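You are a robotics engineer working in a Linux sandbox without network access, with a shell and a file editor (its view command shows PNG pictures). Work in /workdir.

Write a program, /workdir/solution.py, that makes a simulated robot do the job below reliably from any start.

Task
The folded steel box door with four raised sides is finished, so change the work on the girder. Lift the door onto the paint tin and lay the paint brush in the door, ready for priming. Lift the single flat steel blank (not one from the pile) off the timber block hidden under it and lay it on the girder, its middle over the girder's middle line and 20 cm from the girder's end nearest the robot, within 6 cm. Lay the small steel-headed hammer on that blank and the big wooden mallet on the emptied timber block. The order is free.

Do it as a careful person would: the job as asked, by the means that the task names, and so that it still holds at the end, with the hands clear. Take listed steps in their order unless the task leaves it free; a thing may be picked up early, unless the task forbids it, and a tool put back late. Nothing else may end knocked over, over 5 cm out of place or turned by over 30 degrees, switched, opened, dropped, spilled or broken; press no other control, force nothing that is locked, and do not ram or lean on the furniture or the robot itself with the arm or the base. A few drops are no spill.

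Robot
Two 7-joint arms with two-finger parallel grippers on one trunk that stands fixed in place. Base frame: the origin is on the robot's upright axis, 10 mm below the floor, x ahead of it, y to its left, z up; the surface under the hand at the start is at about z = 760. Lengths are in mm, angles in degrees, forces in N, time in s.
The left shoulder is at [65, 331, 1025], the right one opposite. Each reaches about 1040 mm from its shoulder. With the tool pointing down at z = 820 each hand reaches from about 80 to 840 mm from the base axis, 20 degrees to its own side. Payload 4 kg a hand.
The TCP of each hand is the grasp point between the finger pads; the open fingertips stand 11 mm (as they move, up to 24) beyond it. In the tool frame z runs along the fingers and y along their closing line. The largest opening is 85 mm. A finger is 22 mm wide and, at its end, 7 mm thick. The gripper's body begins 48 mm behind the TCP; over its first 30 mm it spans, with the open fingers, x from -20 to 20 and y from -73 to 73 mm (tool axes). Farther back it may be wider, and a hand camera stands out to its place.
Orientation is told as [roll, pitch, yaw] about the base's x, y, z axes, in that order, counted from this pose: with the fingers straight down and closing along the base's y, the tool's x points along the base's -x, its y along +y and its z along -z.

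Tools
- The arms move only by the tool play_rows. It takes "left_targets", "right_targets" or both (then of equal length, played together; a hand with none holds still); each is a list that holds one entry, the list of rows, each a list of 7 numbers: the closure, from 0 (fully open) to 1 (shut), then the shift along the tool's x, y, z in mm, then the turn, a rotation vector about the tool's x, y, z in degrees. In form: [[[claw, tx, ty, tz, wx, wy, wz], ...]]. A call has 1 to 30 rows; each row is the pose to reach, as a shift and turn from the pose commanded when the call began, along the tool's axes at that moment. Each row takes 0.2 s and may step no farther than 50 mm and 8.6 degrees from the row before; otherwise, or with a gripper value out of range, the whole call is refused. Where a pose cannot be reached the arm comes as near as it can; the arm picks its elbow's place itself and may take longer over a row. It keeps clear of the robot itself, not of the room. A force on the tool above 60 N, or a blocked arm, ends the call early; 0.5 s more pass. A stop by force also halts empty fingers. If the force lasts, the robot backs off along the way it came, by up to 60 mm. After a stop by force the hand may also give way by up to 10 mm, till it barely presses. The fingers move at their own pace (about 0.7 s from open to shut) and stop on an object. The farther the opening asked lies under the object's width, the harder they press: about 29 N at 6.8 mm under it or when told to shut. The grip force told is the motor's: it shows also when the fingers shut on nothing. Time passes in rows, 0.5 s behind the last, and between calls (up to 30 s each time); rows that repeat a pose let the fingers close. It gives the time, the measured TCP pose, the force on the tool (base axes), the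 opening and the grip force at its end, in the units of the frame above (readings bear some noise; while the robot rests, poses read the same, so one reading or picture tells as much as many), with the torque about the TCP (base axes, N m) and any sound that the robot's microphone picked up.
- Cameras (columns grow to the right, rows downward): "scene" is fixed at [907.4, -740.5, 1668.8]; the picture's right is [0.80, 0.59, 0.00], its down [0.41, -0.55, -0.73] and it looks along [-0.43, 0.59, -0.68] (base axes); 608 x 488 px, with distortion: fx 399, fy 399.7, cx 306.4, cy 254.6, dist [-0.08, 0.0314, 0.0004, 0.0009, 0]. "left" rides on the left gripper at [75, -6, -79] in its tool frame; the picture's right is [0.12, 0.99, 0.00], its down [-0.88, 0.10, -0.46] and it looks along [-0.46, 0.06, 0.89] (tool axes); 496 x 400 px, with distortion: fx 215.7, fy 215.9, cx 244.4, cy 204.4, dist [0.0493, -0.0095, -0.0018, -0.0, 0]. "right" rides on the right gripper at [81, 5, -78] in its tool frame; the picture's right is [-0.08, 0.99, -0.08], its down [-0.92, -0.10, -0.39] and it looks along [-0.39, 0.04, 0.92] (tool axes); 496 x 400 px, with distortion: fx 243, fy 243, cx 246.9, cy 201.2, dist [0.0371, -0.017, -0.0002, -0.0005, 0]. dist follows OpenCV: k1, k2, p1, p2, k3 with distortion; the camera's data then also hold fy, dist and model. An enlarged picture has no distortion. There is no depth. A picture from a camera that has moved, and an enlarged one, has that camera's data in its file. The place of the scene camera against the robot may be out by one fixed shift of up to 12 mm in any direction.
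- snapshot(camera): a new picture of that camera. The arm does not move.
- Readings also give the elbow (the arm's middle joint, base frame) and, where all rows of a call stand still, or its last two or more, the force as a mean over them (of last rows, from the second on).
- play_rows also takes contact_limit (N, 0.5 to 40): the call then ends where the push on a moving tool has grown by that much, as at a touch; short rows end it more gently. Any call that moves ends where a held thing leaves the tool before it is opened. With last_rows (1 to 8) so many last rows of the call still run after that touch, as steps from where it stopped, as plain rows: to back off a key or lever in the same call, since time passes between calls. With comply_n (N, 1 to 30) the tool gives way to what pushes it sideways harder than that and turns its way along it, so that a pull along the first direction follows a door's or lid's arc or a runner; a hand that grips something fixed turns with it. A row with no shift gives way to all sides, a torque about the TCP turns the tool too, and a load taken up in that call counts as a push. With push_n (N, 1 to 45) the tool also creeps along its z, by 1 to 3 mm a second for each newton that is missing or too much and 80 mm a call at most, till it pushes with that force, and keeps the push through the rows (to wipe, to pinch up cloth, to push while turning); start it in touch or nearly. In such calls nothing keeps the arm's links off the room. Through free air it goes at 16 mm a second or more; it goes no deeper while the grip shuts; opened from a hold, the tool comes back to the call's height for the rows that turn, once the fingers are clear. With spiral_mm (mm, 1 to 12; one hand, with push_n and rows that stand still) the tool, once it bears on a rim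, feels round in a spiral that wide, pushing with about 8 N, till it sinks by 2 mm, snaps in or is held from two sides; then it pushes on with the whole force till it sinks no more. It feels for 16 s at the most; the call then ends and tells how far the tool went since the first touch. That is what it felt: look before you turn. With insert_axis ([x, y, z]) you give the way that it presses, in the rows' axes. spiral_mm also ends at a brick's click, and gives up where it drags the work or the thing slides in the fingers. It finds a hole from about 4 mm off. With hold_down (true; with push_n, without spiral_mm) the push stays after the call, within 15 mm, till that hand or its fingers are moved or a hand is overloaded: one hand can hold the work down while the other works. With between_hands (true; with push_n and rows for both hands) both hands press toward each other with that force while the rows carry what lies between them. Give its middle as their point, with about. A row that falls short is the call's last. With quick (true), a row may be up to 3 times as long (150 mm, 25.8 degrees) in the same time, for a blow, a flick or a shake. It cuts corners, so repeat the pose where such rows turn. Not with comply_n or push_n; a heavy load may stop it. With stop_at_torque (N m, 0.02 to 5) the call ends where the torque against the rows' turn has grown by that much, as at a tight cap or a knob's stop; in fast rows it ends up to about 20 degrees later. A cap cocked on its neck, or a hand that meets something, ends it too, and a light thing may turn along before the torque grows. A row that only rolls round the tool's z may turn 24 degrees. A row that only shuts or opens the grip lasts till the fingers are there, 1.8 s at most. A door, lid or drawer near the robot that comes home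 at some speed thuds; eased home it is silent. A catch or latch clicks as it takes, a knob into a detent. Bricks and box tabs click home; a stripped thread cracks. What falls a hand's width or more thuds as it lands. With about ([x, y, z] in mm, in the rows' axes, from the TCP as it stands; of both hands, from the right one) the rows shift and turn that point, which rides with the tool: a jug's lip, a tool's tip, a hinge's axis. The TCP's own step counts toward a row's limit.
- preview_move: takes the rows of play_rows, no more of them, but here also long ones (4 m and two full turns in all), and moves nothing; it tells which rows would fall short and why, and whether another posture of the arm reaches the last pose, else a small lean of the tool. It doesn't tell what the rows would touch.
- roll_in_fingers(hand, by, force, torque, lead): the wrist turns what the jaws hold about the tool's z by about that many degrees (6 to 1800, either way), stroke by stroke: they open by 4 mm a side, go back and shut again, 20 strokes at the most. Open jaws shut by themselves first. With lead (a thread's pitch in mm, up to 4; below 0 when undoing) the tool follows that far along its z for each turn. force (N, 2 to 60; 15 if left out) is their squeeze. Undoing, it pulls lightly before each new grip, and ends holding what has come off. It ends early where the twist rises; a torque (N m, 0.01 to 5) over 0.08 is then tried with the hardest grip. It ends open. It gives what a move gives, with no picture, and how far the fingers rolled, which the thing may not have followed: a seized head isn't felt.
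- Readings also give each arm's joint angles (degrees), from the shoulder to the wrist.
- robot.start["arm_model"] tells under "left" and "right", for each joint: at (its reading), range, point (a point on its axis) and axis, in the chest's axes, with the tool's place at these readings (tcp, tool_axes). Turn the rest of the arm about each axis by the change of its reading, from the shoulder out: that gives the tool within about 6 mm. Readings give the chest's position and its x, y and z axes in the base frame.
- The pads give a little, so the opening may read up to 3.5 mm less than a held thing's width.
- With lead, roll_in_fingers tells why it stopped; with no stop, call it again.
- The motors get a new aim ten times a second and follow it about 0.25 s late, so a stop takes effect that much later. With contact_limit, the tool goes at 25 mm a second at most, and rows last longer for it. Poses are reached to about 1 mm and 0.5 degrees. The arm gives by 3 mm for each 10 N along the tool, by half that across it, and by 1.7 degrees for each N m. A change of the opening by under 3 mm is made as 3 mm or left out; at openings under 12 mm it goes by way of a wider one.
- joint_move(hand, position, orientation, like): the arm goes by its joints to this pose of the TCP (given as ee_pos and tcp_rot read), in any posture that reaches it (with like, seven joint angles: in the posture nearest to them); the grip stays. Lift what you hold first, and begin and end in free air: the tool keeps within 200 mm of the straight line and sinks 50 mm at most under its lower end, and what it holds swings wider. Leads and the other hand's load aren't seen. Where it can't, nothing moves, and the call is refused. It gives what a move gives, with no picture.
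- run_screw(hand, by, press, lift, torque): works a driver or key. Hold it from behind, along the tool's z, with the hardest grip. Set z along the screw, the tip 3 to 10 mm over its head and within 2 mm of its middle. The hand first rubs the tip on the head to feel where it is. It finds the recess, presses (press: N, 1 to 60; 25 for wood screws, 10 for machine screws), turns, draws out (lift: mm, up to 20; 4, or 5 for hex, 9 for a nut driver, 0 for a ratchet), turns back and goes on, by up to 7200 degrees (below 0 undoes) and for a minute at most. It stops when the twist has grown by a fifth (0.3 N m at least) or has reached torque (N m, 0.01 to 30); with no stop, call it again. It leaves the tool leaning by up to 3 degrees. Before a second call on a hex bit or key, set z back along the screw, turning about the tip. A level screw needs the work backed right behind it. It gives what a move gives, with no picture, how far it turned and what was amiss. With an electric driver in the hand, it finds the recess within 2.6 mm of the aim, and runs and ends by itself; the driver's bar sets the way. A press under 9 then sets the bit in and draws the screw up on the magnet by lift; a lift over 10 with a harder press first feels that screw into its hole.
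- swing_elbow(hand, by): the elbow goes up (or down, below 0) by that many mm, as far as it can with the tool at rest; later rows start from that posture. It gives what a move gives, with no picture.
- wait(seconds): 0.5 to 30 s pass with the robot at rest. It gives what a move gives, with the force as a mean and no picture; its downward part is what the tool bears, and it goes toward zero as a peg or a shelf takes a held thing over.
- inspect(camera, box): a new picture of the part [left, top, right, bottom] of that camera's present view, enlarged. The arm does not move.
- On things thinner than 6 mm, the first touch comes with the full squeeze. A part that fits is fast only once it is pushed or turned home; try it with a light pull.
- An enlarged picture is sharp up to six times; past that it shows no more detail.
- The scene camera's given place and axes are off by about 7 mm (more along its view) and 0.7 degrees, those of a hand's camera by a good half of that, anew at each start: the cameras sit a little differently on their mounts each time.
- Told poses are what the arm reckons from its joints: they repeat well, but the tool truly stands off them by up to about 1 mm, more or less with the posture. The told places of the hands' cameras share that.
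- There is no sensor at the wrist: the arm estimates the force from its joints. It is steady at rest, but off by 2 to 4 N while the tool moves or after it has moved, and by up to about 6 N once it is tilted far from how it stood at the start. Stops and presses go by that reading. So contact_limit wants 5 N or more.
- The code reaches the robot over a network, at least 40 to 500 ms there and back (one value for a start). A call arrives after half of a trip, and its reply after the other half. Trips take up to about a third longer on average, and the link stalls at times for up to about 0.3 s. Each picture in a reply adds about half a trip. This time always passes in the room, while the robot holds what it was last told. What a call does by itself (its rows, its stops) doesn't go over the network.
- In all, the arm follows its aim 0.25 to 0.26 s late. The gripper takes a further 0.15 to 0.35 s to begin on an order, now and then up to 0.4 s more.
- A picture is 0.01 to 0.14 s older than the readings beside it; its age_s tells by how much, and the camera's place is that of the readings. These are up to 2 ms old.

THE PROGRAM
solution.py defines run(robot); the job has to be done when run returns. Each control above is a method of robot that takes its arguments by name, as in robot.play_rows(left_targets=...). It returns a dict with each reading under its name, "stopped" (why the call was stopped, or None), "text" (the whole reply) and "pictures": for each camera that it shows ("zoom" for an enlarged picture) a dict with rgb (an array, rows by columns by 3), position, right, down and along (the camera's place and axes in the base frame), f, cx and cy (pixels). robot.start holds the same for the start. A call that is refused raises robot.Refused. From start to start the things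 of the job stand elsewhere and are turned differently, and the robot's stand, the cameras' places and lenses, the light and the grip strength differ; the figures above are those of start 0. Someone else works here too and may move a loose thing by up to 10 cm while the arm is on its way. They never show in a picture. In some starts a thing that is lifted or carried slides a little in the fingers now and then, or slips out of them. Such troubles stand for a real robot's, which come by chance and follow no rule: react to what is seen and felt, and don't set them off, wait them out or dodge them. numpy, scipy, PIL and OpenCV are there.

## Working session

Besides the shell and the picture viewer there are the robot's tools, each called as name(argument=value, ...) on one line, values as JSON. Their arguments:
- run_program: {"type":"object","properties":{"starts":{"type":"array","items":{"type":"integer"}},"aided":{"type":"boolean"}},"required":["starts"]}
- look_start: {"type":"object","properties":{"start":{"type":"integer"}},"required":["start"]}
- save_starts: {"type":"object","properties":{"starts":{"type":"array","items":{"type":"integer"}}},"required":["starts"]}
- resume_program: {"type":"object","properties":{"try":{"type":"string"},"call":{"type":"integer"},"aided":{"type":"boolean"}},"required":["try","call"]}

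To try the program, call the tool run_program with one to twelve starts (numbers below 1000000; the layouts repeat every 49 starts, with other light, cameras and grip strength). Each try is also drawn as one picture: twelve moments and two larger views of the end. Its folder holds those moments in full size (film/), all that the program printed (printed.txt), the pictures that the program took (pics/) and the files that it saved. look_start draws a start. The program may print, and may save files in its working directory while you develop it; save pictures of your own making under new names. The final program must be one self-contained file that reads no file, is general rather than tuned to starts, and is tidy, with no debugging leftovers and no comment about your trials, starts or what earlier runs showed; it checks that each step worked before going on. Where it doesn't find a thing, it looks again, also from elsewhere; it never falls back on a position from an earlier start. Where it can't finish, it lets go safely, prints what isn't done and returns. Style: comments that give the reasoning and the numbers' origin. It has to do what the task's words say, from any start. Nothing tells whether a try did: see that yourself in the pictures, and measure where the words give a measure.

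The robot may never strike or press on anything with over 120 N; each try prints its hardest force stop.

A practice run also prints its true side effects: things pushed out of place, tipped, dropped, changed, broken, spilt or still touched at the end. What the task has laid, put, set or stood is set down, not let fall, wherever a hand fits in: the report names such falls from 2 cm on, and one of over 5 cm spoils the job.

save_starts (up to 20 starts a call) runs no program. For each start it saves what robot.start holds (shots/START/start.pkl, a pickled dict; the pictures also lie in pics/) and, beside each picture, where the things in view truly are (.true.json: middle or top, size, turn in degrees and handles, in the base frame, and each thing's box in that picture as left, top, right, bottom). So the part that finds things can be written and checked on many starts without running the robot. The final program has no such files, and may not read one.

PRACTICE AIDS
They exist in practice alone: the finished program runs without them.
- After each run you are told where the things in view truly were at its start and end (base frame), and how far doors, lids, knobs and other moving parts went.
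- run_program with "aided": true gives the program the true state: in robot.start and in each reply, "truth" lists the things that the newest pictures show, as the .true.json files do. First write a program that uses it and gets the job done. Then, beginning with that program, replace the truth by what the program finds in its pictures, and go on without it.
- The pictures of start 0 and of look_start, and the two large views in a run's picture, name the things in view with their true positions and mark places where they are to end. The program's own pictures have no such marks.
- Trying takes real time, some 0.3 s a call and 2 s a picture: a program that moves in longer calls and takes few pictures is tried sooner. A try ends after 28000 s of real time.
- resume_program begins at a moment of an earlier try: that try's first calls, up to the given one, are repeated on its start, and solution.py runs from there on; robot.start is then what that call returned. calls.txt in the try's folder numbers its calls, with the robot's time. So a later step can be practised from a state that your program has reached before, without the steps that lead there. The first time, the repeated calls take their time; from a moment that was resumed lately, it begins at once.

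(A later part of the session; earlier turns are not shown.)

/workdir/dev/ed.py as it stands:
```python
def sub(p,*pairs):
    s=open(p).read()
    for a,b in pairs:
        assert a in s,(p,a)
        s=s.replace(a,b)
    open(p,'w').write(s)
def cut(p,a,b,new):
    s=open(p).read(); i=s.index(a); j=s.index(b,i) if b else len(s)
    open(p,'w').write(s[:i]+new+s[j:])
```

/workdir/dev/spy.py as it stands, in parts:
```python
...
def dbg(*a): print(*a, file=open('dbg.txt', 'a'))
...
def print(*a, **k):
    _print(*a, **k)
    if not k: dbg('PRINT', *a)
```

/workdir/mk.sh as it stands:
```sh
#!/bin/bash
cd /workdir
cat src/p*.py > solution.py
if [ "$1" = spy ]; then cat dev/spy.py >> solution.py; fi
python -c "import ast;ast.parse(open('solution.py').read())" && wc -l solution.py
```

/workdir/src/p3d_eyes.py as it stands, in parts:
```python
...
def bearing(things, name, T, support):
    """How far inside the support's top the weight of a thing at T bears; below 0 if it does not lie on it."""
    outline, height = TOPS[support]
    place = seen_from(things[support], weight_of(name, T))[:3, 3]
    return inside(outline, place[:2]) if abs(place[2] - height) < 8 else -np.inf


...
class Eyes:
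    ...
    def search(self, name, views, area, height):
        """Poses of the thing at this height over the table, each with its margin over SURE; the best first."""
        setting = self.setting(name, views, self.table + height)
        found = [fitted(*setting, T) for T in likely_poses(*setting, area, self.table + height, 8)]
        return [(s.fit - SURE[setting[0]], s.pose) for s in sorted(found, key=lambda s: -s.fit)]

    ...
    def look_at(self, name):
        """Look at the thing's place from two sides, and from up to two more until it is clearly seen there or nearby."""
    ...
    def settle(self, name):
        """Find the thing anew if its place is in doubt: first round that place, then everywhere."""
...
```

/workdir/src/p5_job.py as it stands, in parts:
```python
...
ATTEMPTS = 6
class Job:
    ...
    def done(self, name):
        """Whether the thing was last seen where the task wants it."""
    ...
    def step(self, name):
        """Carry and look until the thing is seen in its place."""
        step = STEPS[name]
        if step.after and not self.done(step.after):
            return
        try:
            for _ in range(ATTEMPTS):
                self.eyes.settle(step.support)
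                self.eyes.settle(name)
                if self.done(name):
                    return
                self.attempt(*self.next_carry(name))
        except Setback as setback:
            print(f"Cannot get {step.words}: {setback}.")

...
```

View /workdir/v/sheet.png

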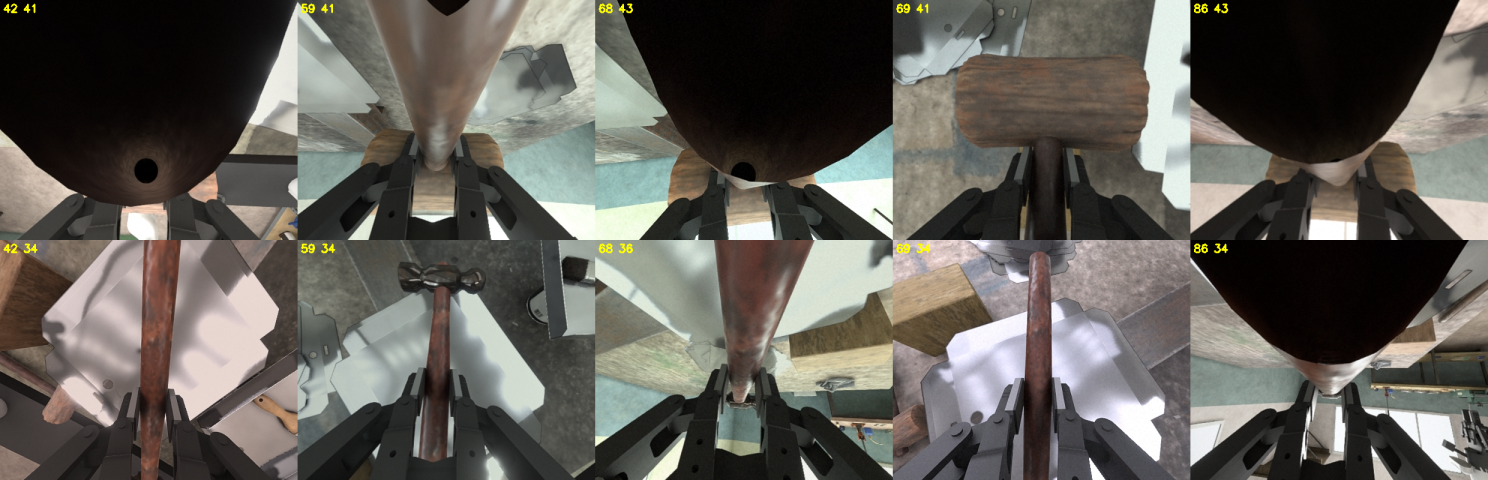

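```bash
cd /workdir; export OMP_NUM_THREADS=1; python - <<'E'
import sys; sys.path.insert(0,'dev')
from ed import *
sub('src/p5_job.py',("""            for _ in range(ATTEMPTS):
                self.eyes.settle(step.support)
                self.eyes.settle(name)
                if self.done(name):
                    return
""","""            for _ in range(ATTEMPTS):
                self.eyes.settle(step.support)
                self.eyes.settle(name)
                if self.done(name):
                    return
                if name == "door" and bearing(self.things, name, self.things[name], "tin") < 0:
                    self.eyes.look_at("tin")      # it was last seen a good while ago, and the door will hide it
"""))
E
./mk.sh spy
cat > dev/rep.py <<'E'
"""short report of runs"""
import sys,glob,re; sys.path.insert(0,'dev')
for d in sorted(sum((glob.glob(f'runs/{a}*') for a in sys.argv[1:]),[]),key=lambda d:(d[:8],int(d.split('start')[1]))):
    L=open(d+'/dbg.txt').read().split('\n'); m={}; e=0
    for l in L:
        r=re.match(r' seen (\w+) #\d+ margin (\S+)',l)
        if r:
            m[r[1]]=min(m.get(r[1],9),float(r[2])); r=re.search(r'err \[(.*?)\]',l)
            if r: e=max(e,*map(float,r[1].split()))
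    k=min(m,key=m.get); rooms=[(int(l.split('room ')[1].split()[0]),l.split()[1]) for l in L if l.startswith('CARRY')]
    g=[int(re.search(r'g=(\d+)',l)[1]) for l in L if 'w=1.' in l]
    print(d[5:],'carries',len(rooms),'room',min(rooms),'margin',k,m[k],'err',e,'grip',min(g,default=0),[l for l in L if l.startswith('table')][0],'refused',sum('REFUSED' in l for l in L))
    for i,l in enumerate(L):
        if l.startswith('PRINT') and 'All five' not in l or 'NOT SEEN' in l or 'stopped' in l and 'changed by as' not in l: print('     ',i,l[:170])
E
```

```text
1767 solution.py
```

run_program(starts=[92,99,100,101,103,104,105,106,109,110], aided=true)

```text
start 92: the program ran to its end; ended at 687 s after 251 calls; force stops 0; side effects: none; picture: runs/018_start92/film.png
truly, at the start (base frame, mm): folded box door middle [696.0, 30.0, 923.0], turned -92.0 degrees; paint tin middle [603.0, -403.0, 824.0], turned 168.0 degrees; paint brush middle [382.0, -51.0, 753.0], turned -27.0 degrees; sheet metal blank middle [607.0, 413.0, 923.0], turned -92.0 degrees; steel girder middle [1331.0, 15.0, 834.0], turned -92.0 degrees; ball-pein hammer middle [365.0, -328.0, 757.0], turned 3.0 degrees; wooden mallet middle [375.0, 323.0, 777.0], turned -90.0 degrees; timber block middle [607.0, 413.0, 834.0], turned -92.0 degrees; lock end hem of the folded box door middle [528.0, 35.0, 963.0], turned to 172.0 degrees (shut 0.0, open 90.0); lock end flange of the folded box door middle [527.0, 35.0, 945.0], turned to 90.0 degrees (shut 0.0, open 90.0); lock end hem of the seventh blank middle [387.0, 419.0, 923.0], turned to 0.0 degrees (shut 0.0, open 90.0); lock end flange of the seventh blank middle [416.0, 418.0, 923.0], turned to 0.0 degrees (shut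 0.0, open 90.0); right side hem of the seventh blank middle [602.0, 223.0, 923.0], turned to 0.0 degrees (shut 0.0, open 90.0); right side flange of the seventh blank middle [603.0, 252.0, 923.0], turned to 0.0 degrees (shut 0.0, open 90.0); right side hem of the folded box door middle [692.0, -108.0, 963.0], turned to 172.0 degrees (shut 0.0, open 90.0); right side flange of the folded box door middle [692.0, -109.0, 945.0], turned to 90.0 degrees (shut 0.0, open 90.0)
truly, at the end (base frame, mm): folded box door middle [602.0, -423.0, 904.0], turned -132.0 degrees; paint brush middle [601.0, -424.0, 913.0], turned -73.0 degrees; sheet metal blank middle [739.0, 28.0, 923.0], turned -96.0 degrees; steel girder middle [1331.0, 15.0, 834.0], turned -92.0 degrees; ball-pein hammer middle [745.0, 19.0, 935.0], turned 133.0 degrees; wooden mallet middle [537.0, 414.0, 945.0], turned -1.0 degrees; timber block middle [607.0, 413.0, 834.0], turned -92.0 degrees; right side hem of the folded box door middle [511.0, -526.0, 944.0], turned to 172.0 degrees (shut 0.0, open 90.0); right side flange of the folded box door middle [510.0, -526.0, 926.0], turned to 90.0 degrees (shut 0.0, open 90.0); lock end hem of the folded box door middle [477.0, -311.0, 944.0], turned to 172.0 degrees (shut 0.0, open 90.0); lock end flange of the folded box door middle [476.0, -310.0, 926.0], turned to 90.0 degrees (shut 0.0, open 90.0); hinge end hem of the folded box door middle [728.0, -535.0, 944.0], turned to 172.0 degrees (shut 0.0, open 90.0)
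truly, parts that move: lock end hem of the folded box door turns from 0 (shut) to 90 (open) degrees: 172 at the start, 172 to 172 on the way, 172 at the end; lock end flange of the folded box door turns from 0 (shut) to 90 (open) degrees: 90 at the start, 90 to 90 on the way, 90 at the end; lock end hem of the seventh blank turns from 0 (shut) to 90 (open) degrees: 0 at the start, 0 to 0 on the way, -0 at the end; lock end flange of the seventh blank turns from 0 (shut) to 90 (open) degrees: 0 at the start, 0 to 0 on the way, -0 at the end; right side hem of the seventh blank turns from 0 (shut) to 90 (open) degrees: 0 at the start, 0 to 0 on the way, -0 at the end; right side flange of the seventh blank turns from 0 (shut) to 90 (open) degrees: 0 at the start, 0 to 0 on the way, -0 at the end; right side hem of the folded box door turns from 0 (shut) to 90 (open) degrees: 172 at the start, 172 to 172 on the way, 172 at the end; right side flange of the folded box door turns from 0 (shut) to 90 (open) degrees: 90 at the start, 90 to 90 on the way, 90 at the end
While moving the mallet: the mallet is no longer where it was seen.
All five things are seen in their places.

start 99: the program ran to its end; ended at 644 s after 230 calls; force stops 0; side effects: none; picture: runs/018_start99/film.png
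truly, at the start (base frame, mm): folded box door middle [844.0, 14.0, 919.0], turned -90.0 degrees; paint tin middle [802.0, -572.0, 820.0], turned -40.0 degrees; paint brush middle [447.0, 41.0, 749.0], turned -125.0 degrees; sheet metal blank middle [745.0, 393.0, 919.0], turned -90.0 degrees; steel girder middle [1479.0, 16.0, 830.0], turned -90.0 degrees; ball-pein hammer middle [500.0, -452.0, 753.0], turned 125.0 degrees; wooden mallet middle [407.0, 431.0, 773.0], turned -72.0 degrees; timber block middle [745.0, 393.0, 830.0], turned -90.0 degrees; lock end hem of the seventh blank middle [524.0, 394.0, 919.0], turned to 0.0 degrees (shut 0.0, open 90.0); lock end flange of the seventh blank middle [553.0, 394.0, 919.0], turned to 0.0 degrees (shut 0.0, open 90.0); lock end hem of the folded box door middle [676.0, 14.0, 959.0], turned to 172.0 degrees (shut 0.0, open 90.0); lock end flange of the folded box door middle [675.0, 14.0, 941.0], turned to 90.0 degrees (shut 0.0, open 90.0); right side hem of the seventh blank middle [744.0, 203.0, 919.0], turned to 0.0 degrees (shut 0.0, open 90.0); right side flange of the seventh blank middle [744.0, 232.0, 919.0], turned to 0.0 degrees (shut 0.0, open 90.0)
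truly, at the end (base frame, mm): folded box door middle [796.0, -570.0, 900.0], turned -113.0 degrees; paint brush middle [793.0, -571.0, 909.0], turned 157.0 degrees; sheet metal blank middle [878.0, 19.0, 919.0], turned -90.0 degrees; steel girder middle [1479.0, 16.0, 830.0], turned -90.0 degrees; ball-pein hammer middle [839.0, 24.0, 931.0], turned -165.0 degrees; wooden mallet middle [670.0, 394.0, 940.0], turned -1.0 degrees; timber block middle [745.0, 393.0, 830.0], turned -90.0 degrees; lock end hem of the folded box door middle [642.0, -503.0, 940.0], turned to 172.0 degrees (shut 0.0, open 90.0); lock end flange of the folded box door middle [641.0, -503.0, 922.0], turned to 90.0 degrees (shut 0.0, open 90.0)
truly, parts that move: lock end hem of the seventh blank turns from 0 (shut) to 90 (open) degrees: 0 at the start, 0 to 0 on the way, -0 at the end; lock end flange of the seventh blank turns from 0 (shut) to 90 (open) degrees: 0 at the start, 0 to 0 on the way, -0 at the end; lock end hem of the folded box door turns from 0 (shut) to 90 (open) degrees: 172 at the start, 172 to 172 on the way, 172 at the end; lock end flange of the folded box door turns from 0 (shut) to 90 (open) degrees: 90 at the start, 90 to 90 on the way, 90 at the end; right side hem of the seventh blank turns from 0 (shut) to 90 (open) degrees: 0 at the start, 0 to 0 on the way, -0 at the end; right side flange of the seventh blank turns from 0 (shut) to 90 (open) degrees: 0 at the start, 0 to 0 on the way, 0 at the end; left side flange of the seventh blank turns from 0 (shut) to 90 (open) degrees: -0 at the start, -0 to -0 on the way, 0 at the end; right side hem of the folded box door turns from 0 (shut) to 90 (open) degrees: 172 at the start, 172 to 172.1 on the way, 172.1 at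 the end
All five things are seen in their places.

start 100: the program ran to its end; ended at 582 s after 212 calls; force stops 0; side effects: none; picture: runs/018_start100/film.png
truly, at the start (base frame, mm): folded box door middle [624.0, -62.0, 937.0], turned -96.0 degrees; paint tin middle [715.0, -453.0, 839.0], turned 170.0 degrees; paint brush middle [274.0, -87.0, 768.0], turned 79.0 degrees; sheet metal blank middle [565.0, 326.0, 937.0], turned -96.0 degrees; steel girder middle [1256.0, -126.0, 848.0], turned -96.0 degrees; ball-pein hammer middle [460.0, -447.0, 771.0], turned 68.0 degrees; wooden mallet middle [327.0, 260.0, 791.0], turned -96.0 degrees; timber block middle [565.0, 326.0, 848.0], turned -96.0 degrees; lock end hem of the folded box door middle [457.0, -44.0, 978.0], turned to 172.0 degrees (shut 0.0, open 90.0); lock end flange of the folded box door middle [456.0, -44.0, 960.0], turned to 90.0 degrees (shut 0.0, open 90.0); right side hem of the seventh blank middle [545.0, 137.0, 937.0], turned to 0.0 degrees (shut 0.0, open 90.0); right side flange of the seventh blank middle [548.0, 166.0, 937.0], turned to 0.0 degrees (shut 0.0, open 90.0); lock end flange of the seventh blank middle [375.0, 346.0, 937.0], turned to 0.0 degrees (shut 0.0, open 90.0); lock end hem of the seventh blank middle [346.0, 349.0, 937.0], turned to 0.0 degrees (shut 0.0, open 90.0); left side hem of the folded box door middle [639.0, 75.0, 978.0], turned to 172.0 degrees (shut 0.0, open 90.0); left side flange of the folded box door middle [639.0, 76.0, 960.0], turned to 90.0 degrees (shut 0.0, open 90.0)
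truly, at the end (base frame, mm): folded box door middle [715.0, -454.0, 918.0], turned -104.0 degrees; paint tin middle [715.0, -453.0, 839.0], turned 170.0 degrees; paint brush middle [714.0, -454.0, 927.0], turned 46.0 degrees; sheet metal blank middle [671.0, -58.0, 937.0], turned -103.0 degrees; steel girder middle [1256.0, -126.0, 848.0], turned -96.0 degrees; ball-pein hammer middle [677.0, -82.0, 949.0], turned 54.0 degrees; wooden mallet middle [575.0, 305.0, 965.0], turned 165.0 degrees; timber block middle [564.0, 326.0, 848.0], turned -96.0 degrees; lock end flange of the folded box door middle [551.0, -412.0, 941.0], turned to 90.0 degrees (shut 0.0, open 90.0); right side hem of the folded box door middle [681.0, -587.0, 959.0], turned to 172.1 degrees (shut 0.0, open 90.0); right side flange of the folded box door middle [680.0, -588.0, 941.0], turned to 90.0 degrees (shut 0.0, open 90.0)
truly, parts that move: lock end hem of the folded box door turns from 0 (shut) to 90 (open) degrees: 172 at the start, 172 to 172 on the way, 172 at the end; lock end flange of the folded box door turns from 0 (shut) to 90 (open) degrees: 90 at the start, 90 to 90 on the way, 90 at the end; right side hem of the seventh blank turns from 0 (shut) to 90 (open) degrees: 0 at the start, 0 to 0 on the way, -0 at the end; right side flange of the seventh blank turns from 0 (shut) to 90 (open) degrees: 0 at the start, 0 to 0 on the way, -0 at the end; lock end flange of the seventh blank turns from 0 (shut) to 90 (open) degrees: 0 at the start, 0 to 0 on the way, 0 at the end; lock end hem of the seventh blank turns from 0 (shut) to 90 (open) degrees: 0 at the start, 0 to 0 on the way, -0 at the end; left side hem of the folded box door turns from 0 (shut) to 90 (open) degrees: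 172 at the start, 172 to 172.1 on the way, 172.1 at the end; left side flange of the folded box door turns from 0 (shut) to 90 (open) degrees: 90 at the start, 90 to 90 on the way, 90 at the end
All five things are seen in their places.

start 101: the program ran to its end; ended at 712 s after 260 calls; force stops 0; side effects: none; picture: runs/018_start101/film.png
truly, at the start (base frame, mm): folded box door middle [670.0, 228.0, 932.0], turned -84.0 degrees; paint tin middle [791.0, -246.0, 833.0], turned 35.0 degrees; paint brush middle [409.0, 36.0, 763.0], turned 82.0 degrees; sheet metal blank middle [534.0, 596.0, 932.0], turned -84.0 degrees; steel girder middle [1302.0, 294.0, 843.0], turned -84.0 degrees; ball-pein hammer middle [442.0, -231.0, 766.0], turned 50.0 degrees; wooden mallet middle [268.0, 442.0, 786.0], turned -75.0 degrees; timber block middle [534.0, 596.0, 843.0], turned -84.0 degrees; lock end hem of the folded box door middle [503.0, 211.0, 972.0], turned to 172.0 degrees (shut 0.0, open 90.0); lock end flange of the folded box door middle [502.0, 211.0, 955.0], turned to 90.0 degrees (shut 0.0, open 90.0); right side hem of the seventh blank middle [552.0, 406.0, 932.0], turned to 0.0 degrees (shut 0.0, open 90.0); right side flange of the seventh blank middle [549.0, 435.0, 932.0], turned to 0.0 degrees (shut 0.0, open 90.0); left side hem of the folded box door middle [657.0, 365.0, 972.0], turned to 172.0 degrees (shut 0.0, open 90.0); left side flange of the folded box door middle [657.0, 366.0, 955.0], turned to 90.0 degrees (shut 0.0, open 90.0); right side hem of the folded box door middle [684.0, 91.0, 972.0], turned to 172.0 degrees (shut 0.0, open 90.0); lock end flange of the seventh blank middle [343.0, 577.0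, 932.0], turned to 0.0 degrees (shut 0.0, open 90.0)
truly, at the end (base frame, mm): folded box door middle [792.0, -249.0, 913.0], turned -76.0 degrees; paint brush middle [791.0, -249.0, 922.0], turned 104.0 degrees; sheet metal blank middle [701.0, 232.0, 932.0], turned -83.0 degrees; steel girder middle [1302.0, 294.0, 843.0], turned -84.0 degrees; ball-pein hammer middle [687.0, 216.0, 944.0], turned 125.0 degrees; wooden mallet middle [461.0, 606.0, 954.0], turned -2.0 degrees; timber block middle [534.0, 596.0, 843.0], turned -84.0 degrees; lock end hem of the seventh blank middle [482.0, 205.0, 932.0], turned to -0.0 degrees (shut 0.0, open 90.0); lock end flange of the seventh blank middle [511.0, 209.0, 932.0], turned to -0.0 degrees (shut 0.0, open 90.0); left side hem of the seventh blank middle [678.0, 421.0, 932.0], turned to -0.0 degrees (shut 0.0, open 90.0); lock end hem of the folded box door middle [628.0, -288.0, 953.0], turned to 172.0 degrees (shut 0.0, open 90.0); left side flange of the seventh blank middle [681.0, 392.0, 932.0], turned to -0.0 degrees (shut 0.0, open 90.0); lock end flange of the folded box door middle [628.0, -289.0, 936.0], turned to 90.0 degrees (shut 0.0, open 90.0)
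truly, parts that move: lock end hem of the folded box door turns from 0 (shut) to 90 (open) degrees: 172 at the start, 172 to 172 on the way, 172 at the end; lock end flange of the folded box door turns from 0 (shut) to 90 (open) degrees: 90 at the start, 90 to 90 on the way, 90 at the end; right side hem of the seventh blank turns from 0 (shut) to 90 (open) degrees: 0 at the start, 0 to 0 on the way, -0 at the end; right side flange of the seventh blank turns from 0 (shut) to 90 (open) degrees: 0 at the start, 0 to 0 on the way, -0 at the end; left side hem of the folded box door turns from 0 (shut) to 90 (open) degrees: 172 at the start, 172 to 172.1 on the way, 172.1 at the end; left side flange of the folded box door turns from 0 (shut) to 90 (open) degrees: 90 at the start, 89.9 to 90 on the way, 89.9 at the end; right side hem of the folded box door turns from 0 (shut) to 90 (open) degrees: 172 at the start, 172 to 172.1 on the way, 172.1 at the end; lock end flange of the seventh blank turns from 0 (shut) to 90 (open) degrees: 0 at the start, 0 to 0 on the way, -0 at the end
While moving the mallet: the move was stopped: stopped in row 6 (left hand): the force on the tool changed by as much as was asked; the commanded pose now lies on the row's line, as far along as the tool got.
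All five things are seen in their places.

start 103: the program ran to its end; ended at 1548 s after 521 calls; force stops 1, the hardest at 60 N; side effects: none; picture: runs/018_start103/film.png
truly, at the start (base frame, mm): folded box door middle [667.0, -1.0, 935.0], turned -93.0 degrees; paint tin middle [816.0, -435.0, 837.0], turned 122.0 degrees; paint brush middle [377.0, 5.0, 766.0], turned -165.0 degrees; sheet metal blank middle [585.0, 383.0, 935.0], turned -93.0 degrees; steel girder middle [1301.0, -28.0, 846.0], turned -93.0 degrees; ball-pein hammer middle [456.0, -297.0, 769.0], turned -135.0 degrees; wooden mallet middle [350.0, 315.0, 789.0], turned -93.0 degrees; timber block middle [585.0, 383.0, 846.0], turned -93.0 degrees; lock end hem of the folded box door middle [499.0, 7.0, 975.0], turned to 172.0 degrees (shut 0.0, open 90.0); lock end flange of the folded box door middle [498.0, 7.0, 958.0], turned to 90.0 degrees (shut 0.0, open 90.0); right side hem of the folded box door middle [660.0, -139.0, 975.0], turned to 172.0 degrees (shut 0.0, open 90.0); right side flange of the folded box door middle [660.0, -140.0, 958.0], turned to 90.0 degrees (shut 0.0, open 90.0); lock end hem of the seventh blank middle [365.0, 393.0, 935.0], turned to 0.0 degrees (shut 0.0, open 90.0); lock end flange of the seventh blank middle [394.0, 392.0, 935.0], turned to 0.0 degrees (shut 0.0, open 90.0); right side hem of the seventh blank middle [576.0, 192.0, 935.0], turned to 0.0 degrees (shut 0.0, open 90.0); left side hem of the folded box door middle [674.0, 136.0, 975.0], turned to 172.0 degrees (shut 0.0, open 90.0)
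truly, at the end (base frame, mm): folded box door middle [816.0, -436.0, 916.0], turned -116.0 degrees; paint brush middle [816.0, -434.0, 925.0], turned -161.0 degrees; sheet metal blank middle [695.0, -1.0, 935.0], turned -75.0 degrees; steel girder middle [1301.0, -28.0, 846.0], turned -93.0 degrees; ball-pein hammer middle [689.0, 12.0, 947.0], turned -153.0 degrees; wooden mallet middle [511.0, 385.0, 957.0], turned -3.0 degrees; timber block middle [585.0, 383.0, 846.0], turned -93.0 degrees; lock end hem of the folded box door middle [666.0, -361.0, 956.0], turned to 172.0 degrees (shut 0.0, open 90.0); lock end flange of the folded box door middle [665.0, -361.0, 939.0], turned to 90.0 degrees (shut 0.0, open 90.0)
truly, parts that move: lock end hem of the folded box door turns from 0 (shut) to 90 (open) degrees: 172 at the start, 172 to 172 on the way, 172 at the end; lock end flange of the folded box door turns from 0 (shut) to 90 (open) degrees: 90 at the start, 90 to 90 on the way, 90 at the end; right side hem of the folded box door turns from 0 (shut) to 90 (open) degrees: 172 at the start, 172 to 172 on the way, 172 at the end; right side flange of the folded box door turns from 0 (shut) to 90 (open) degrees: 90 at the start, 90 to 90 on the way, 90 at the end; lock end hem of the seventh blank turns from 0 (shut) to 90 (open) degrees: 0 at the start, 0 to 0 on the way, -0 at the end; lock end flange of the seventh blank turns from 0 (shut) to 90 (open) degrees: 0 at the start, -0.1 to 0 on the way, -0.1 at the end; right side hem of the seventh blank turns from 0 (shut) to 90 (open) degrees: 0 at the start, 0 to 0 on the way, -0 at the end; left side hem of the folded box door turns from 0 (shut) to 90 (open) degrees: 172 at the start, 172 to 172.1 on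 the way, 172.1 at the end
While moving the brush: the fingers did not shut on it.
While moving the door: the door is no longer where it was seen.
While moving the blank: it met something 15 mm over its place.
While moving the blank: it met something 16 mm over its place.
While moving the blank: it met something 15 mm over its place.
While moving the blank: it met something 15 mm over its place.
While moving the blank: it met something 15 mm over its place.
While moving the blank: it met something 15 mm over its place.
While moving the mallet: the mallet is no longer where it was seen.
While moving the mallet: the move was stopped: stopped in row 6 (left hand): the force on the tool changed by as much as was asked; the commanded pose now lies on the row's line, as far along as the tool got.
All five things are seen in their places.

start 104: the program ran to its end; ended at 658 s after 243 calls; force stops 0; side effects: none; picture: runs/018_start104/film.png
truly, at the start (base frame, mm): folded box door middle [657.0, 231.0, 936.0], turned -88.0 degrees; paint tin middle [654.0, -298.0, 838.0], turned 19.0 degrees; paint brush middle [306.0, 226.0, 767.0], turned 151.0 degrees; sheet metal blank middle [544.0, 607.0, 936.0], turned -88.0 degrees; steel girder middle [1291.0, 257.0, 847.0], turned -88.0 degrees; ball-pein hammer middle [298.0, -395.0, 770.0], turned 76.0 degrees; wooden mallet middle [334.0, 507.0, 790.0], turned -96.0 degrees; timber block middle [544.0, 607.0, 847.0], turned -88.0 degrees; lock end hem of the folded box door middle [489.0, 225.0, 976.0], turned to 172.0 degrees (shut 0.0, open 90.0); lock end flange of the folded box door middle [488.0, 225.0, 959.0], turned to 90.0 degrees (shut 0.0, open 90.0); right side hem of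 the folded box door middle [662.0, 94.0, 976.0], turned to 172.0 degrees (shut 0.0, open 90.0); right side flange of the folded box door middle [662.0, 93.0, 959.0], turned to 90.0 degrees (shut 0.0, open 90.0); right side hem of the seventh blank middle [550.0, 417.0, 936.0], turned to 0.0 degrees (shut 0.0, open 90.0); right side flange of the seventh blank middle [549.0, 446.0, 936.0], turned to 0.0 degrees (shut 0.0, open 90.0); left side hem of the folded box door middle [652.0, 369.0, 976.0], turned to 172.0 degrees (shut 0.0, open 90.0); left side flange of the folded box door middle [652.0, 370.0, 959.0], turned to 90.0 degrees (shut 0.0, open 90.0)
truly, at the end (base frame, mm): folded box door middle [655.0, -299.0, 917.0], turned -88.0 degrees; paint brush middle [654.0, -299.0, 926.0], turned 151.0 degrees; sheet metal blank middle [693.0, 232.0, 936.0], turned -88.0 degrees; steel girder middle [1291.0, 257.0, 847.0], turned -88.0 degrees; ball-pein hammer middle [699.0, 217.0, 948.0], turned 107.0 degrees; wooden mallet middle [532.0, 587.0, 963.0], turned 11.0 degrees; timber block middle [544.0, 607.0, 847.0], turned -88.0 degrees; lock end hem of the folded box door middle [487.0, -305.0, 957.0], turned to 172.0 degrees (shut 0.0, open 90.0); lock end flange of the folded box door middle [486.0, -305.0, 940.0], turned to 90.0 degrees (shut 0.0, open 90.0); right side hem of the folded box door middle [660.0, -436.0, 957.0], turned to 172.0 degrees (shut 0.0, open 90.0); lock end hem of the seventh blank middle [472.0, 223.0, 936.0], turned to -0.0 degrees (shut 0.0, open 90.0); right side flange of the folded box door middle [660.0, -437.0, 940.0], turned to 90.0 degrees (shut 0.0, open 90.0); lock end flange of the seventh blank middle [502.0, 224.0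, 936.0], turned to -0.0 degrees (shut 0.0, open 90.0); left side hem of the seventh blank middle [686.0, 422.0, 936.0], turned to -0.0 degrees (shut 0.0, open 90.0); left side flange of the seventh blank middle [687.0, 393.0, 936.0], turned to -0.0 degrees (shut 0.0, open 90.0)
truly, parts that move: lock end hem of the folded box door turns from 0 (shut) to 90 (open) degrees: 172 at the start, 172 to 172 on the way, 172 at the end; lock end flange of the folded box door turns from 0 (shut) to 90 (open) degrees: 90 at the start, 90 to 90 on the way, 90 at the end; right side hem of the folded box door turns from 0 (shut) to 90 (open) degrees: 172 at the start, 172 to 172 on the way, 172 at the end; right side flange of the folded box door turns from 0 (shut) to 90 (open) degrees: 90 at the start, 90 to 90 on the way, 90 at the end; right side hem of the seventh blank turns from 0 (shut) to 90 (open) degrees: 0 at the start, 0 to 0 on the way, -0 at the end; right side flange of the seventh blank turns from 0 (shut) to 90 (open) degrees: 0 at the start, 0 to 0 on the way, -0 at the end; left side hem of the folded box door turns from 0 (shut) to 90 (open) degrees: 172 at the start, 172 to 172.1 on the way, 172.1 at the end; left side flange of the folded box door turns from 0 (shut) to 90 (open) degrees: 90 at the start, 90 to 90 on the way, 90 at the end
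While moving the brush: the brush is no longer where it was seen.
While moving the hammer: the hammer is no longer where it was seen.
All five things are seen in their places.

start 105: the program ran to its end; ended at 873 s after 287 calls; force stops 0; side effects: none; picture: runs/018_start105/film.png
truly, at the start (base frame, mm): folded box door middle [730.0, -57.0, 923.0], turned -91.0 degrees; paint tin middle [775.0, -558.0, 825.0], turned -165.0 degrees; paint brush middle [422.0, -166.0, 754.0], turned 97.0 degrees; sheet metal blank middle [636.0, 324.0, 923.0], turned -91.0 degrees; steel girder middle [1365.0, -63.0, 834.0], turned -91.0 degrees; ball-pein hammer middle [280.0, -228.0, 757.0], turned -84.0 degrees; wooden mallet middle [347.0, 123.0, 777.0], turned -148.0 degrees; timber block middle [636.0, 324.0, 834.0], turned -91.0 degrees; lock end hem of the folded box door middle [562.0, -55.0, 964.0], turned to 172.0 degrees (shut 0.0, open 90.0); lock end flange of the folded box door middle [561.0, -55.0, 946.0], turned to 90.0 degrees (shut 0.0, open 90.0); lock end hem of the seventh blank middle [415.0, 327.0, 923.0], turned to 0.0 degrees (shut 0.0, open 90.0); lock end flange of the seventh blank middle [444.0, 327.0, 923.0], turned to 0.0 degrees (shut 0.0, open 90.0); right side hem of the folded box door middle [728.0, -195.0, 964.0], turned to 172.0 degrees (shut 0.0, open 90.0); right side flange of the folded box door middle [728.0, -196.0, 946.0], turned to 90.0 degrees (shut 0.0, open 90.0); right side hem of the seventh blank middle [633.0, 133.0, 923.0], turned to 0.0 degrees (shut 0.0, open 90.0); right side flange of the seventh blank middle [633.0, 163.0, 923.0], turned to 0.0 degrees (shut 0.0, open 90.0)
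truly, at the end (base frame, mm): folded box door middle [769.0, -557.0, 904.0], turned -121.0 degrees; paint tin middle [775.0, -558.0, 825.0], turned -165.0 degrees; paint brush middle [768.0, -555.0, 913.0], turned 134.0 degrees; sheet metal blank middle [764.0, -59.0, 923.0], turned -79.0 degrees; steel girder middle [1365.0, -63.0, 834.0], turned -91.0 degrees; ball-pein hammer middle [751.0, -40.0, 935.0], turned -45.0 degrees; wooden mallet middle [560.0, 325.0, 945.0], turned -1.0 degrees; timber block middle [636.0, 324.0, 834.0], turned -91.0 degrees; lock end hem of the folded box door middle [626.0, -469.0, 945.0], turned to 172.0 degrees (shut 0.0, open 90.0); lock end flange of the folded box door middle [625.0, -469.0, 927.0], turned to 90.0 degrees (shut 0.0, open 90.0); right side hem of the folded box door middle [697.0, -674.0, 945.0], turned to 172.1 degrees (shut 0.0, open 90.0)
truly, parts that move: lock end hem of the folded box door turns from 0 (shut) to 90 (open) degrees: 172 at the start, 172 to 172 on the way, 172 at the end; lock end flange of the folded box door turns from 0 (shut) to 90 (open) degrees: 90 at the start, 90 to 90 on the way, 90 at the end; lock end hem of the seventh blank turns from 0 (shut) to 90 (open) degrees: 0 at the start, 0 to 0 on the way, -0 at the end; lock end flange of the seventh blank turns from 0 (shut) to 90 (open) degrees: 0 at the start, 0 to 0 on the way, -0 at the end; right side hem of the folded box door turns from 0 (shut) to 90 (open) degrees: 172 at the start, 172 to 172.1 on the way, 172.1 at the end; right side flange of the folded box door turns from 0 (shut) to 90 (open) degrees: 90 at the start, 90 to 90 on the way, 90 at the end; right side hem of the seventh blank turns from 0 (shut) to 90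 (open) degrees: 0 at the start, 0 to 0 on the way, 0 at the end; right side flange of the seventh blank turns from 0 (shut) to 90 (open) degrees: 0 at the start, 0 to 0 on the way, 0 at the end
While moving the brush: the move was stopped: stopped in row 7 (right hand): the held thing left the tool; the commanded pose is now the measured one.
While moving the door: the left hand fell short by 12 mm and 0 degrees.
All five things are seen in their places.

start 106: the program ran to its end; ended at 572 s after 211 calls; force stops 0; side effects: none; picture: runs/018_start106/film.png
truly, at the start (base frame, mm): folded box door middle [750.0, 67.0, 936.0], turned -84.0 degrees; paint tin middle [852.0, -309.0, 837.0], turned 26.0 degrees; paint brush middle [442.0, -21.0, 767.0], turned -39.0 degrees; sheet metal blank middle [613.0, 436.0, 936.0], turned -84.0 degrees; steel girder middle [1382.0, 134.0, 847.0], turned -84.0 degrees; ball-pein hammer middle [536.0, -486.0, 770.0], turned 41.0 degrees; wooden mallet middle [368.0, 449.0, 790.0], turned -87.0 degrees; timber block middle [613.0, 436.0, 847.0], turned -84.0 degrees; lock end hem of the folded box door middle [583.0, 51.0, 976.0], turned to 172.0 degrees (shut 0.0, open 90.0); lock end flange of the folded box door middle [582.0, 51.0, 958.0], turned to 90.0 degrees (shut 0.0, open 90.0); lock end hem of the seventh blank middle [393.0, 414.0, 936.0], turned to 0.0 degrees (shut 0.0, open 90.0); lock end flange of the seventh blank middle [422.0, 417.0, 936.0], turned to 0.0 degrees (shut 0.0, open 90.0); right side flange of the seventh blank middle [629.0, 276.0, 936.0], turned to 0.0 degrees (shut 0.0, open 90.0); right side hem of the seventh blank middle [632.0, 247.0, 936.0], turned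 to 0.0 degrees (shut 0.0, open 90.0); right side hem of the folded box door middle [764.0, -70.0, 976.0], turned to 172.0 degrees (shut 0.0, open 90.0); right side flange of the folded box door middle [764.0, -70.0, 959.0], turned to 90.0 degrees (shut 0.0, open 90.0)
truly, at the end (base frame, mm): folded box door middle [850.0, -309.0, 917.0], turned -84.0 degrees; paint brush middle [850.0, -311.0, 926.0], turned 6.0 degrees; sheet metal blank middle [780.0, 70.0, 936.0], turned -77.0 degrees; steel girder middle [1382.0, 134.0, 847.0], turned -84.0 degrees; ball-pein hammer middle [768.0, 61.0, 948.0], turned 35.0 degrees; wooden mallet middle [538.0, 429.0, 957.0], turned 6.0 degrees; timber block middle [613.0, 436.0, 847.0], turned -84.0 degrees
truly, parts that move: lock end hem of the folded box door turns from 0 (shut) to 90 (open) degrees: 172 at the start, 172 to 172 on the way, 172 at the end; lock end flange of the folded box door turns from 0 (shut) to 90 (open) degrees: 90 at the start, 90 to 90 on the way, 90 at the end; lock end hem of the seventh blank turns from 0 (shut) to 90 (open) degrees: 0 at the start, 0 to 0 on the way, -0 at the end; lock end flange of the seventh blank turns from 0 (shut) to 90 (open) degrees: 0 at the start, 0 to 0 on the way, -0 at the end; right side flange of the seventh blank turns from 0 (shut) to 90 (open) degrees: 0 at the start, 0 to 0 on the way, 0 at the end; right side hem of the seventh blank turns from 0 (shut) to 90 (open) degrees: 0 at the start, 0 to 0 on the way, -0 at the end; right side hem of the folded box door turns from 0 (shut) to 90 (open) degrees: 172 at the start, 172 to 172 on the way, 172 at the end; right side flange of the folded box door turns from 0 (shut) to 90 (open) degrees: 90 at the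 start, 90 to 90 on the way, 90 at the end
All five things are seen in their places.

start 109: the program ran to its end; ended at 737 s after 238 calls; force stops 0; side effects: none; picture: runs/018_start109/film.png
truly, at the start (base frame, mm): folded box door middle [669.0, 104.0, 922.0], turned -86.0 degrees; paint tin middle [732.0, -347.0, 824.0], turned -165.0 degrees; paint brush middle [340.0, 37.0, 753.0], turned -61.0 degrees; sheet metal blank middle [543.0, 476.0, 922.0], turned -86.0 degrees; steel girder middle [1302.0, 152.0, 833.0], turned -86.0 degrees; ball-pein hammer middle [394.0, -349.0, 756.0], turned 46.0 degrees; wooden mallet middle [320.0, 369.0, 776.0], turned -86.0 degrees; timber block middle [543.0, 476.0, 833.0], turned -86.0 degrees; lock end flange of the seventh blank middle [352.0, 463.0, 922.0], turned to 0.0 degrees (shut 0.0, open 90.0); lock end hem of the seventh blank middle [322.0, 461.0, 922.0], turned to 0.0 degrees (shut 0.0, open 90.0); lock end hem of the folded box door middle [501.0, 93.0, 963.0], turned to 172.0 degrees (shut 0.0, open 90.0); right side hem of the seventh blank middle [556.0, 286.0, 922.0], turned to 0.0 degrees (shut 0.0, open 90.0); right side flange of the seventh blank middle [554.0, 315.0, 922.0], turned to 0.0 degrees (shut 0.0, open 90.0); lock end flange of the folded box door middle [500.0, 93.0, 945.0], turned to 90.0 degrees (shut 0.0, open 90.0); left side hem of the folded box door middle [659.0, 242.0, 963.0], turned to 172.0 degrees (shut 0.0, open 90.0); left side flange of the folded box door middle [659.0, 243.0, 945.0], turned to 90.0 degrees (shut 0.0, open 90.0)
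truly, at the end (base frame, mm): folded box door middle [733.0, -348.0, 903.0], turned -86.0 degrees; paint tin middle [732.0, -347.0, 824.0], turned -165.0 degrees; paint brush middle [733.0, -349.0, 912.0], turned -57.0 degrees; sheet metal blank middle [708.0, 115.0, 922.0], turned -112.0 degrees; steel girder middle [1302.0, 152.0, 833.0], turned -86.0 degrees; ball-pein hammer middle [631.0, 115.0, 934.0], turned -146.0 degrees; wooden mallet middle [532.0, 455.0, 950.0], turned 13.0 degrees; timber block middle [543.0, 476.0, 833.0], turned -86.0 degrees; lock end hem of the folded box door middle [565.0, -358.0, 944.0], turned to 172.0 degrees (shut 0.0, open 90.0); lock end flange of the folded box door middle [564.0, -358.0, 926.0], turned to 90.0 degrees (shut 0.0, open 90.0); lock end hem of the seventh blank middle [503.0, 196.0, 922.0], turned to -0.0 degrees (shut 0.0, open 90.0); lock end flange of the seventh blank middle [530.0, 185.0, 922.0], turned to -0.0 degrees (shut 0.0, open 90.0)
truly, parts that move: lock end flange of the seventh blank turns from 0 (shut) to 90 (open) degrees: 0 at the start, 0 to 0 on the way, -0 at the end; lock end hem of the seventh blank turns from 0 (shut) to 90 (open) degrees: 0 at the start, 0 to 0 on the way, -0 at the end; lock end hem of the folded box door turns from 0 (shut) to 90 (open) degrees: 172 at the start, 172 to 172 on the way, 172 at the end; right side hem of the seventh blank turns from 0 (shut) to 90 (open) degrees: 0 at the start, 0 to 0 on the way, -0 at the end; right side flange of the seventh blank turns from 0 (shut) to 90 (open) degrees: 0 at the start, 0 to 0 on the way, 0 at the end; lock end flange of the folded box door turns from 0 (shut) to 90 (open) degrees: 90 at the start, 90 to 90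 on the way, 90 at the end; left side hem of the folded box door turns from 0 (shut) to 90 (open) degrees: 172 at the start, 172 to 172.1 on the way, 172.1 at the end; left side flange of the folded box door turns from 0 (shut) to 90 (open) degrees: 90 at the start, 89.9 to 90 on the way, 89.9 at the end
While moving the mallet: the mallet is no longer where it was seen.
While moving the mallet: the move was stopped: stopped in row 6 (left hand): the force on the tool changed by as much as was asked; the commanded pose now lies on the row's line, as far along as the tool got.
All five things are seen in their places.

start 110: the program ran to its end; ended at 712 s after 233 calls; force stops 0; side effects: none; picture: runs/018_start110/film.png
truly, at the start (base frame, mm): folded box door middle [826.0, 28.0, 919.0], turned -88.0 degrees; paint tin middle [827.0, -560.0, 821.0], turned 85.0 degrees; paint brush middle [471.0, 30.0, 750.0], turned 163.0 degrees; sheet metal blank middle [712.0, 404.0, 919.0], turned -88.0 degrees; steel girder middle [1460.0, 54.0, 830.0], turned -88.0 degrees; ball-pein hammer middle [567.0, -434.0, 753.0], turned 170.0 degrees; wooden mallet middle [414.0, 339.0, 773.0], turned -101.0 degrees; timber block middle [712.0, 404.0, 830.0], turned -88.0 degrees; lock end hem of the folded box door middle [658.0, 22.0, 959.0], turned to 172.0 degrees (shut 0.0, open 90.0); lock end hem of the seventh blank middle [492.0, 396.0, 919.0], turned to 0.0 degrees (shut 0.0, open 90.0); lock end flange of the folded box door middle [657.0, 22.0, 942.0], turned to 90.0 degrees (shut 0.0, open 90.0); lock end flange of the seventh blank middle [521.0, 397.0, 919.0], turned to 0.0 degrees (shut 0.0, open 90.0)
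truly, at the end (base frame, mm): folded box door middle [826.0, -560.0, 900.0], turned -120.0 degrees; paint tin middle [827.0, -560.0, 821.0], turned 85.0 degrees; paint brush middle [823.0, -559.0, 909.0], turned 151.0 degrees; sheet metal blank middle [860.0, 33.0, 919.0], turned -88.0 degrees; steel girder middle [1460.0, 54.0, 830.0], turned -88.0 degrees; ball-pein hammer middle [785.0, 20.0, 931.0], turned -133.0 degrees; wooden mallet middle [638.0, 401.0, 941.0], turned 2.0 degrees; timber block middle [712.0, 404.0, 830.0], turned -88.0 degrees; lock end flange of the folded box door middle [679.0, -476.0, 923.0], turned to 90.0 degrees (shut 0.0, open 90.0)
truly, parts that move: lock end hem of the folded box door turns from 0 (shut) to 90 (open) degrees: 172 at the start, 172 to 172 on the way, 172 at the end; lock end hem of the seventh blank turns from 0 (shut) to 90 (open) degrees: 0 at the start, 0 to 0 on the way, -0 at the end; lock end flange of the folded box door turns from 0 (shut) to 90 (open) degrees: 90 at the start, 90 to 90 on the way, 90 at the end; lock end flange of the seventh blank turns from 0 (shut) to 90 (open) degrees: 0 at the start, 0 to 0 on the way, -0 at the end; left side flange of the seventh blank turns from 0 (shut) to 90 (open) degrees: -0 at the start, -0 to -0 on the way, -0 at the end; left side hem of the seventh blank turns from 0 (shut) to 90 (open) degrees: -0 at the start, -0 to -0 on the way, -0 at the end; right side flange of the seventh blank turns from 0 (shut) to 90 (open) degrees: 0 at the start, 0 to 0 on the way, 0 at the end; right side hem of the folded box door turns from 0 (shut) to 90 (open) degrees: 172 at the start, 172 to 172.1 on the way, 172.1 at the end
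All five things are seen in their places.
```

```bash
cd /workdir; python dev/rep.py 018
```

```text
018_start92 carries 7 room (22, 'blank') margin hammer 0.15 err 5.0 grip 18 table 745.4 745.0 refused 0
      95 PRINT While moving the mallet: the mallet is no longer where it was seen.
018_start99 carries 5 room (34, 'door') margin tin 0.13 err 2.0 grip 18 table 741.1 741.0 refused 3
018_start100 carries 5 room (16, 'blank') margin mallet 0.07 err 2.0 grip 34 table 760.6 760.0 refused 1
      57    c117 t=326 l p=[835, 84, 946] F=[-1, -1, -4] w=1.3 g=34 stopped in row 29 (left hand): the arm was blocked; the commanded pose
      58    c117 t=326 r p=[483, -174, 936] F=[-1, -3, -3] w=1.3 g=35 stopped in row 29 (left hand): the arm was blocked; the commanded pose
018_start101 carries 7 room (34, 'blank') margin girder 0.06 err 5.0 grip 37 table 755.0 754.0 refused 0
      98 PRINT While moving the mallet: the move was stopped: stopped in row 6 (left hand): the force on the tool changed by as much as was asked; the commanded pose now lies on t
018_start103 carries 16 room (14, 'blank') margin blank 0.14 err 4.0 grip 27 table 758.8 758.0 refused 5
      10    c39 t=102 r p=[345, -2, 793] F=[0, -1, 1] w=0.0 g=27 stopped in row 1 (right hand): the force on the tool passed its limit 
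      11 PRINT While moving the brush: the fingers did not shut on it.
      34 PRINT While moving the door: the door is no longer where it was seen.
      88 PRINT While moving the blank: it met something 15 mm over its place.
      117 PRINT While moving the blank: it met something 16 mm over its place.
      146 PRINT While moving the blank: it met something 15 mm over its place.
      175 PRINT While moving the blank: it met something 15 mm over its place.
      204 PRINT While moving the blank: it met something 15 mm over its place.
      232 PRINT While moving the blank: it met something 15 mm over its place.
      292 PRINT While moving the mallet: the mallet is no longer where it was seen.
      297 PRINT While moving the mallet: the move was stopped: stopped in row 6 (left hand): the force on the tool changed by as much as was asked; the commanded pose now lies on t
018_start104 carries 7 room (29, 'blank') margin mallet 0.14 err 3.0 grip 28 table 757.9 759.0 refused 0
      11 PRINT While moving the brush: the brush is no longer where it was seen.
      72 PRINT While moving the hammer: the hammer is no longer where it was seen.
018_start105 carries 7 room (33, 'door') margin door 0.11 err 2.0 grip 22 table 745.8 746.0 refused 0
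      11    c41 t=124 r p=[417, -130, 826] F=[2, 0, -3] w=36.0 g=1 stopped in row 7 (right hand): the held thing left the tool; the comma
      14 PRINT While moving the brush: the move was stopped: stopped in row 7 (right hand): the held thing left the tool; the commanded pose is now the measured one.
      51 PRINT While moving the door: the left hand fell short by 12 mm and 0 degrees.
018_start106 carries 5 room (34, 'door') margin door 0.13 err 4.0 grip 19 table 759.5 758.0 refused 0
018_start109 carries 7 room (18, 'blank') margin mallet 0.02 err 5.0 grip 25 table 745.2 745.0 refused 0
      81 PRINT While moving the mallet: the mallet is no longer where it was seen.
      86 PRINT While moving the mallet: the move was stopped: stopped in row 6 (left hand): the force on the tool changed by as much as was asked; the commanded pose now lies on t
018_start110 carries 5 room (22, 'hammer') margin tin 0.1 err 4.0 grip 33 table 741.6 742.0 refused 1
```

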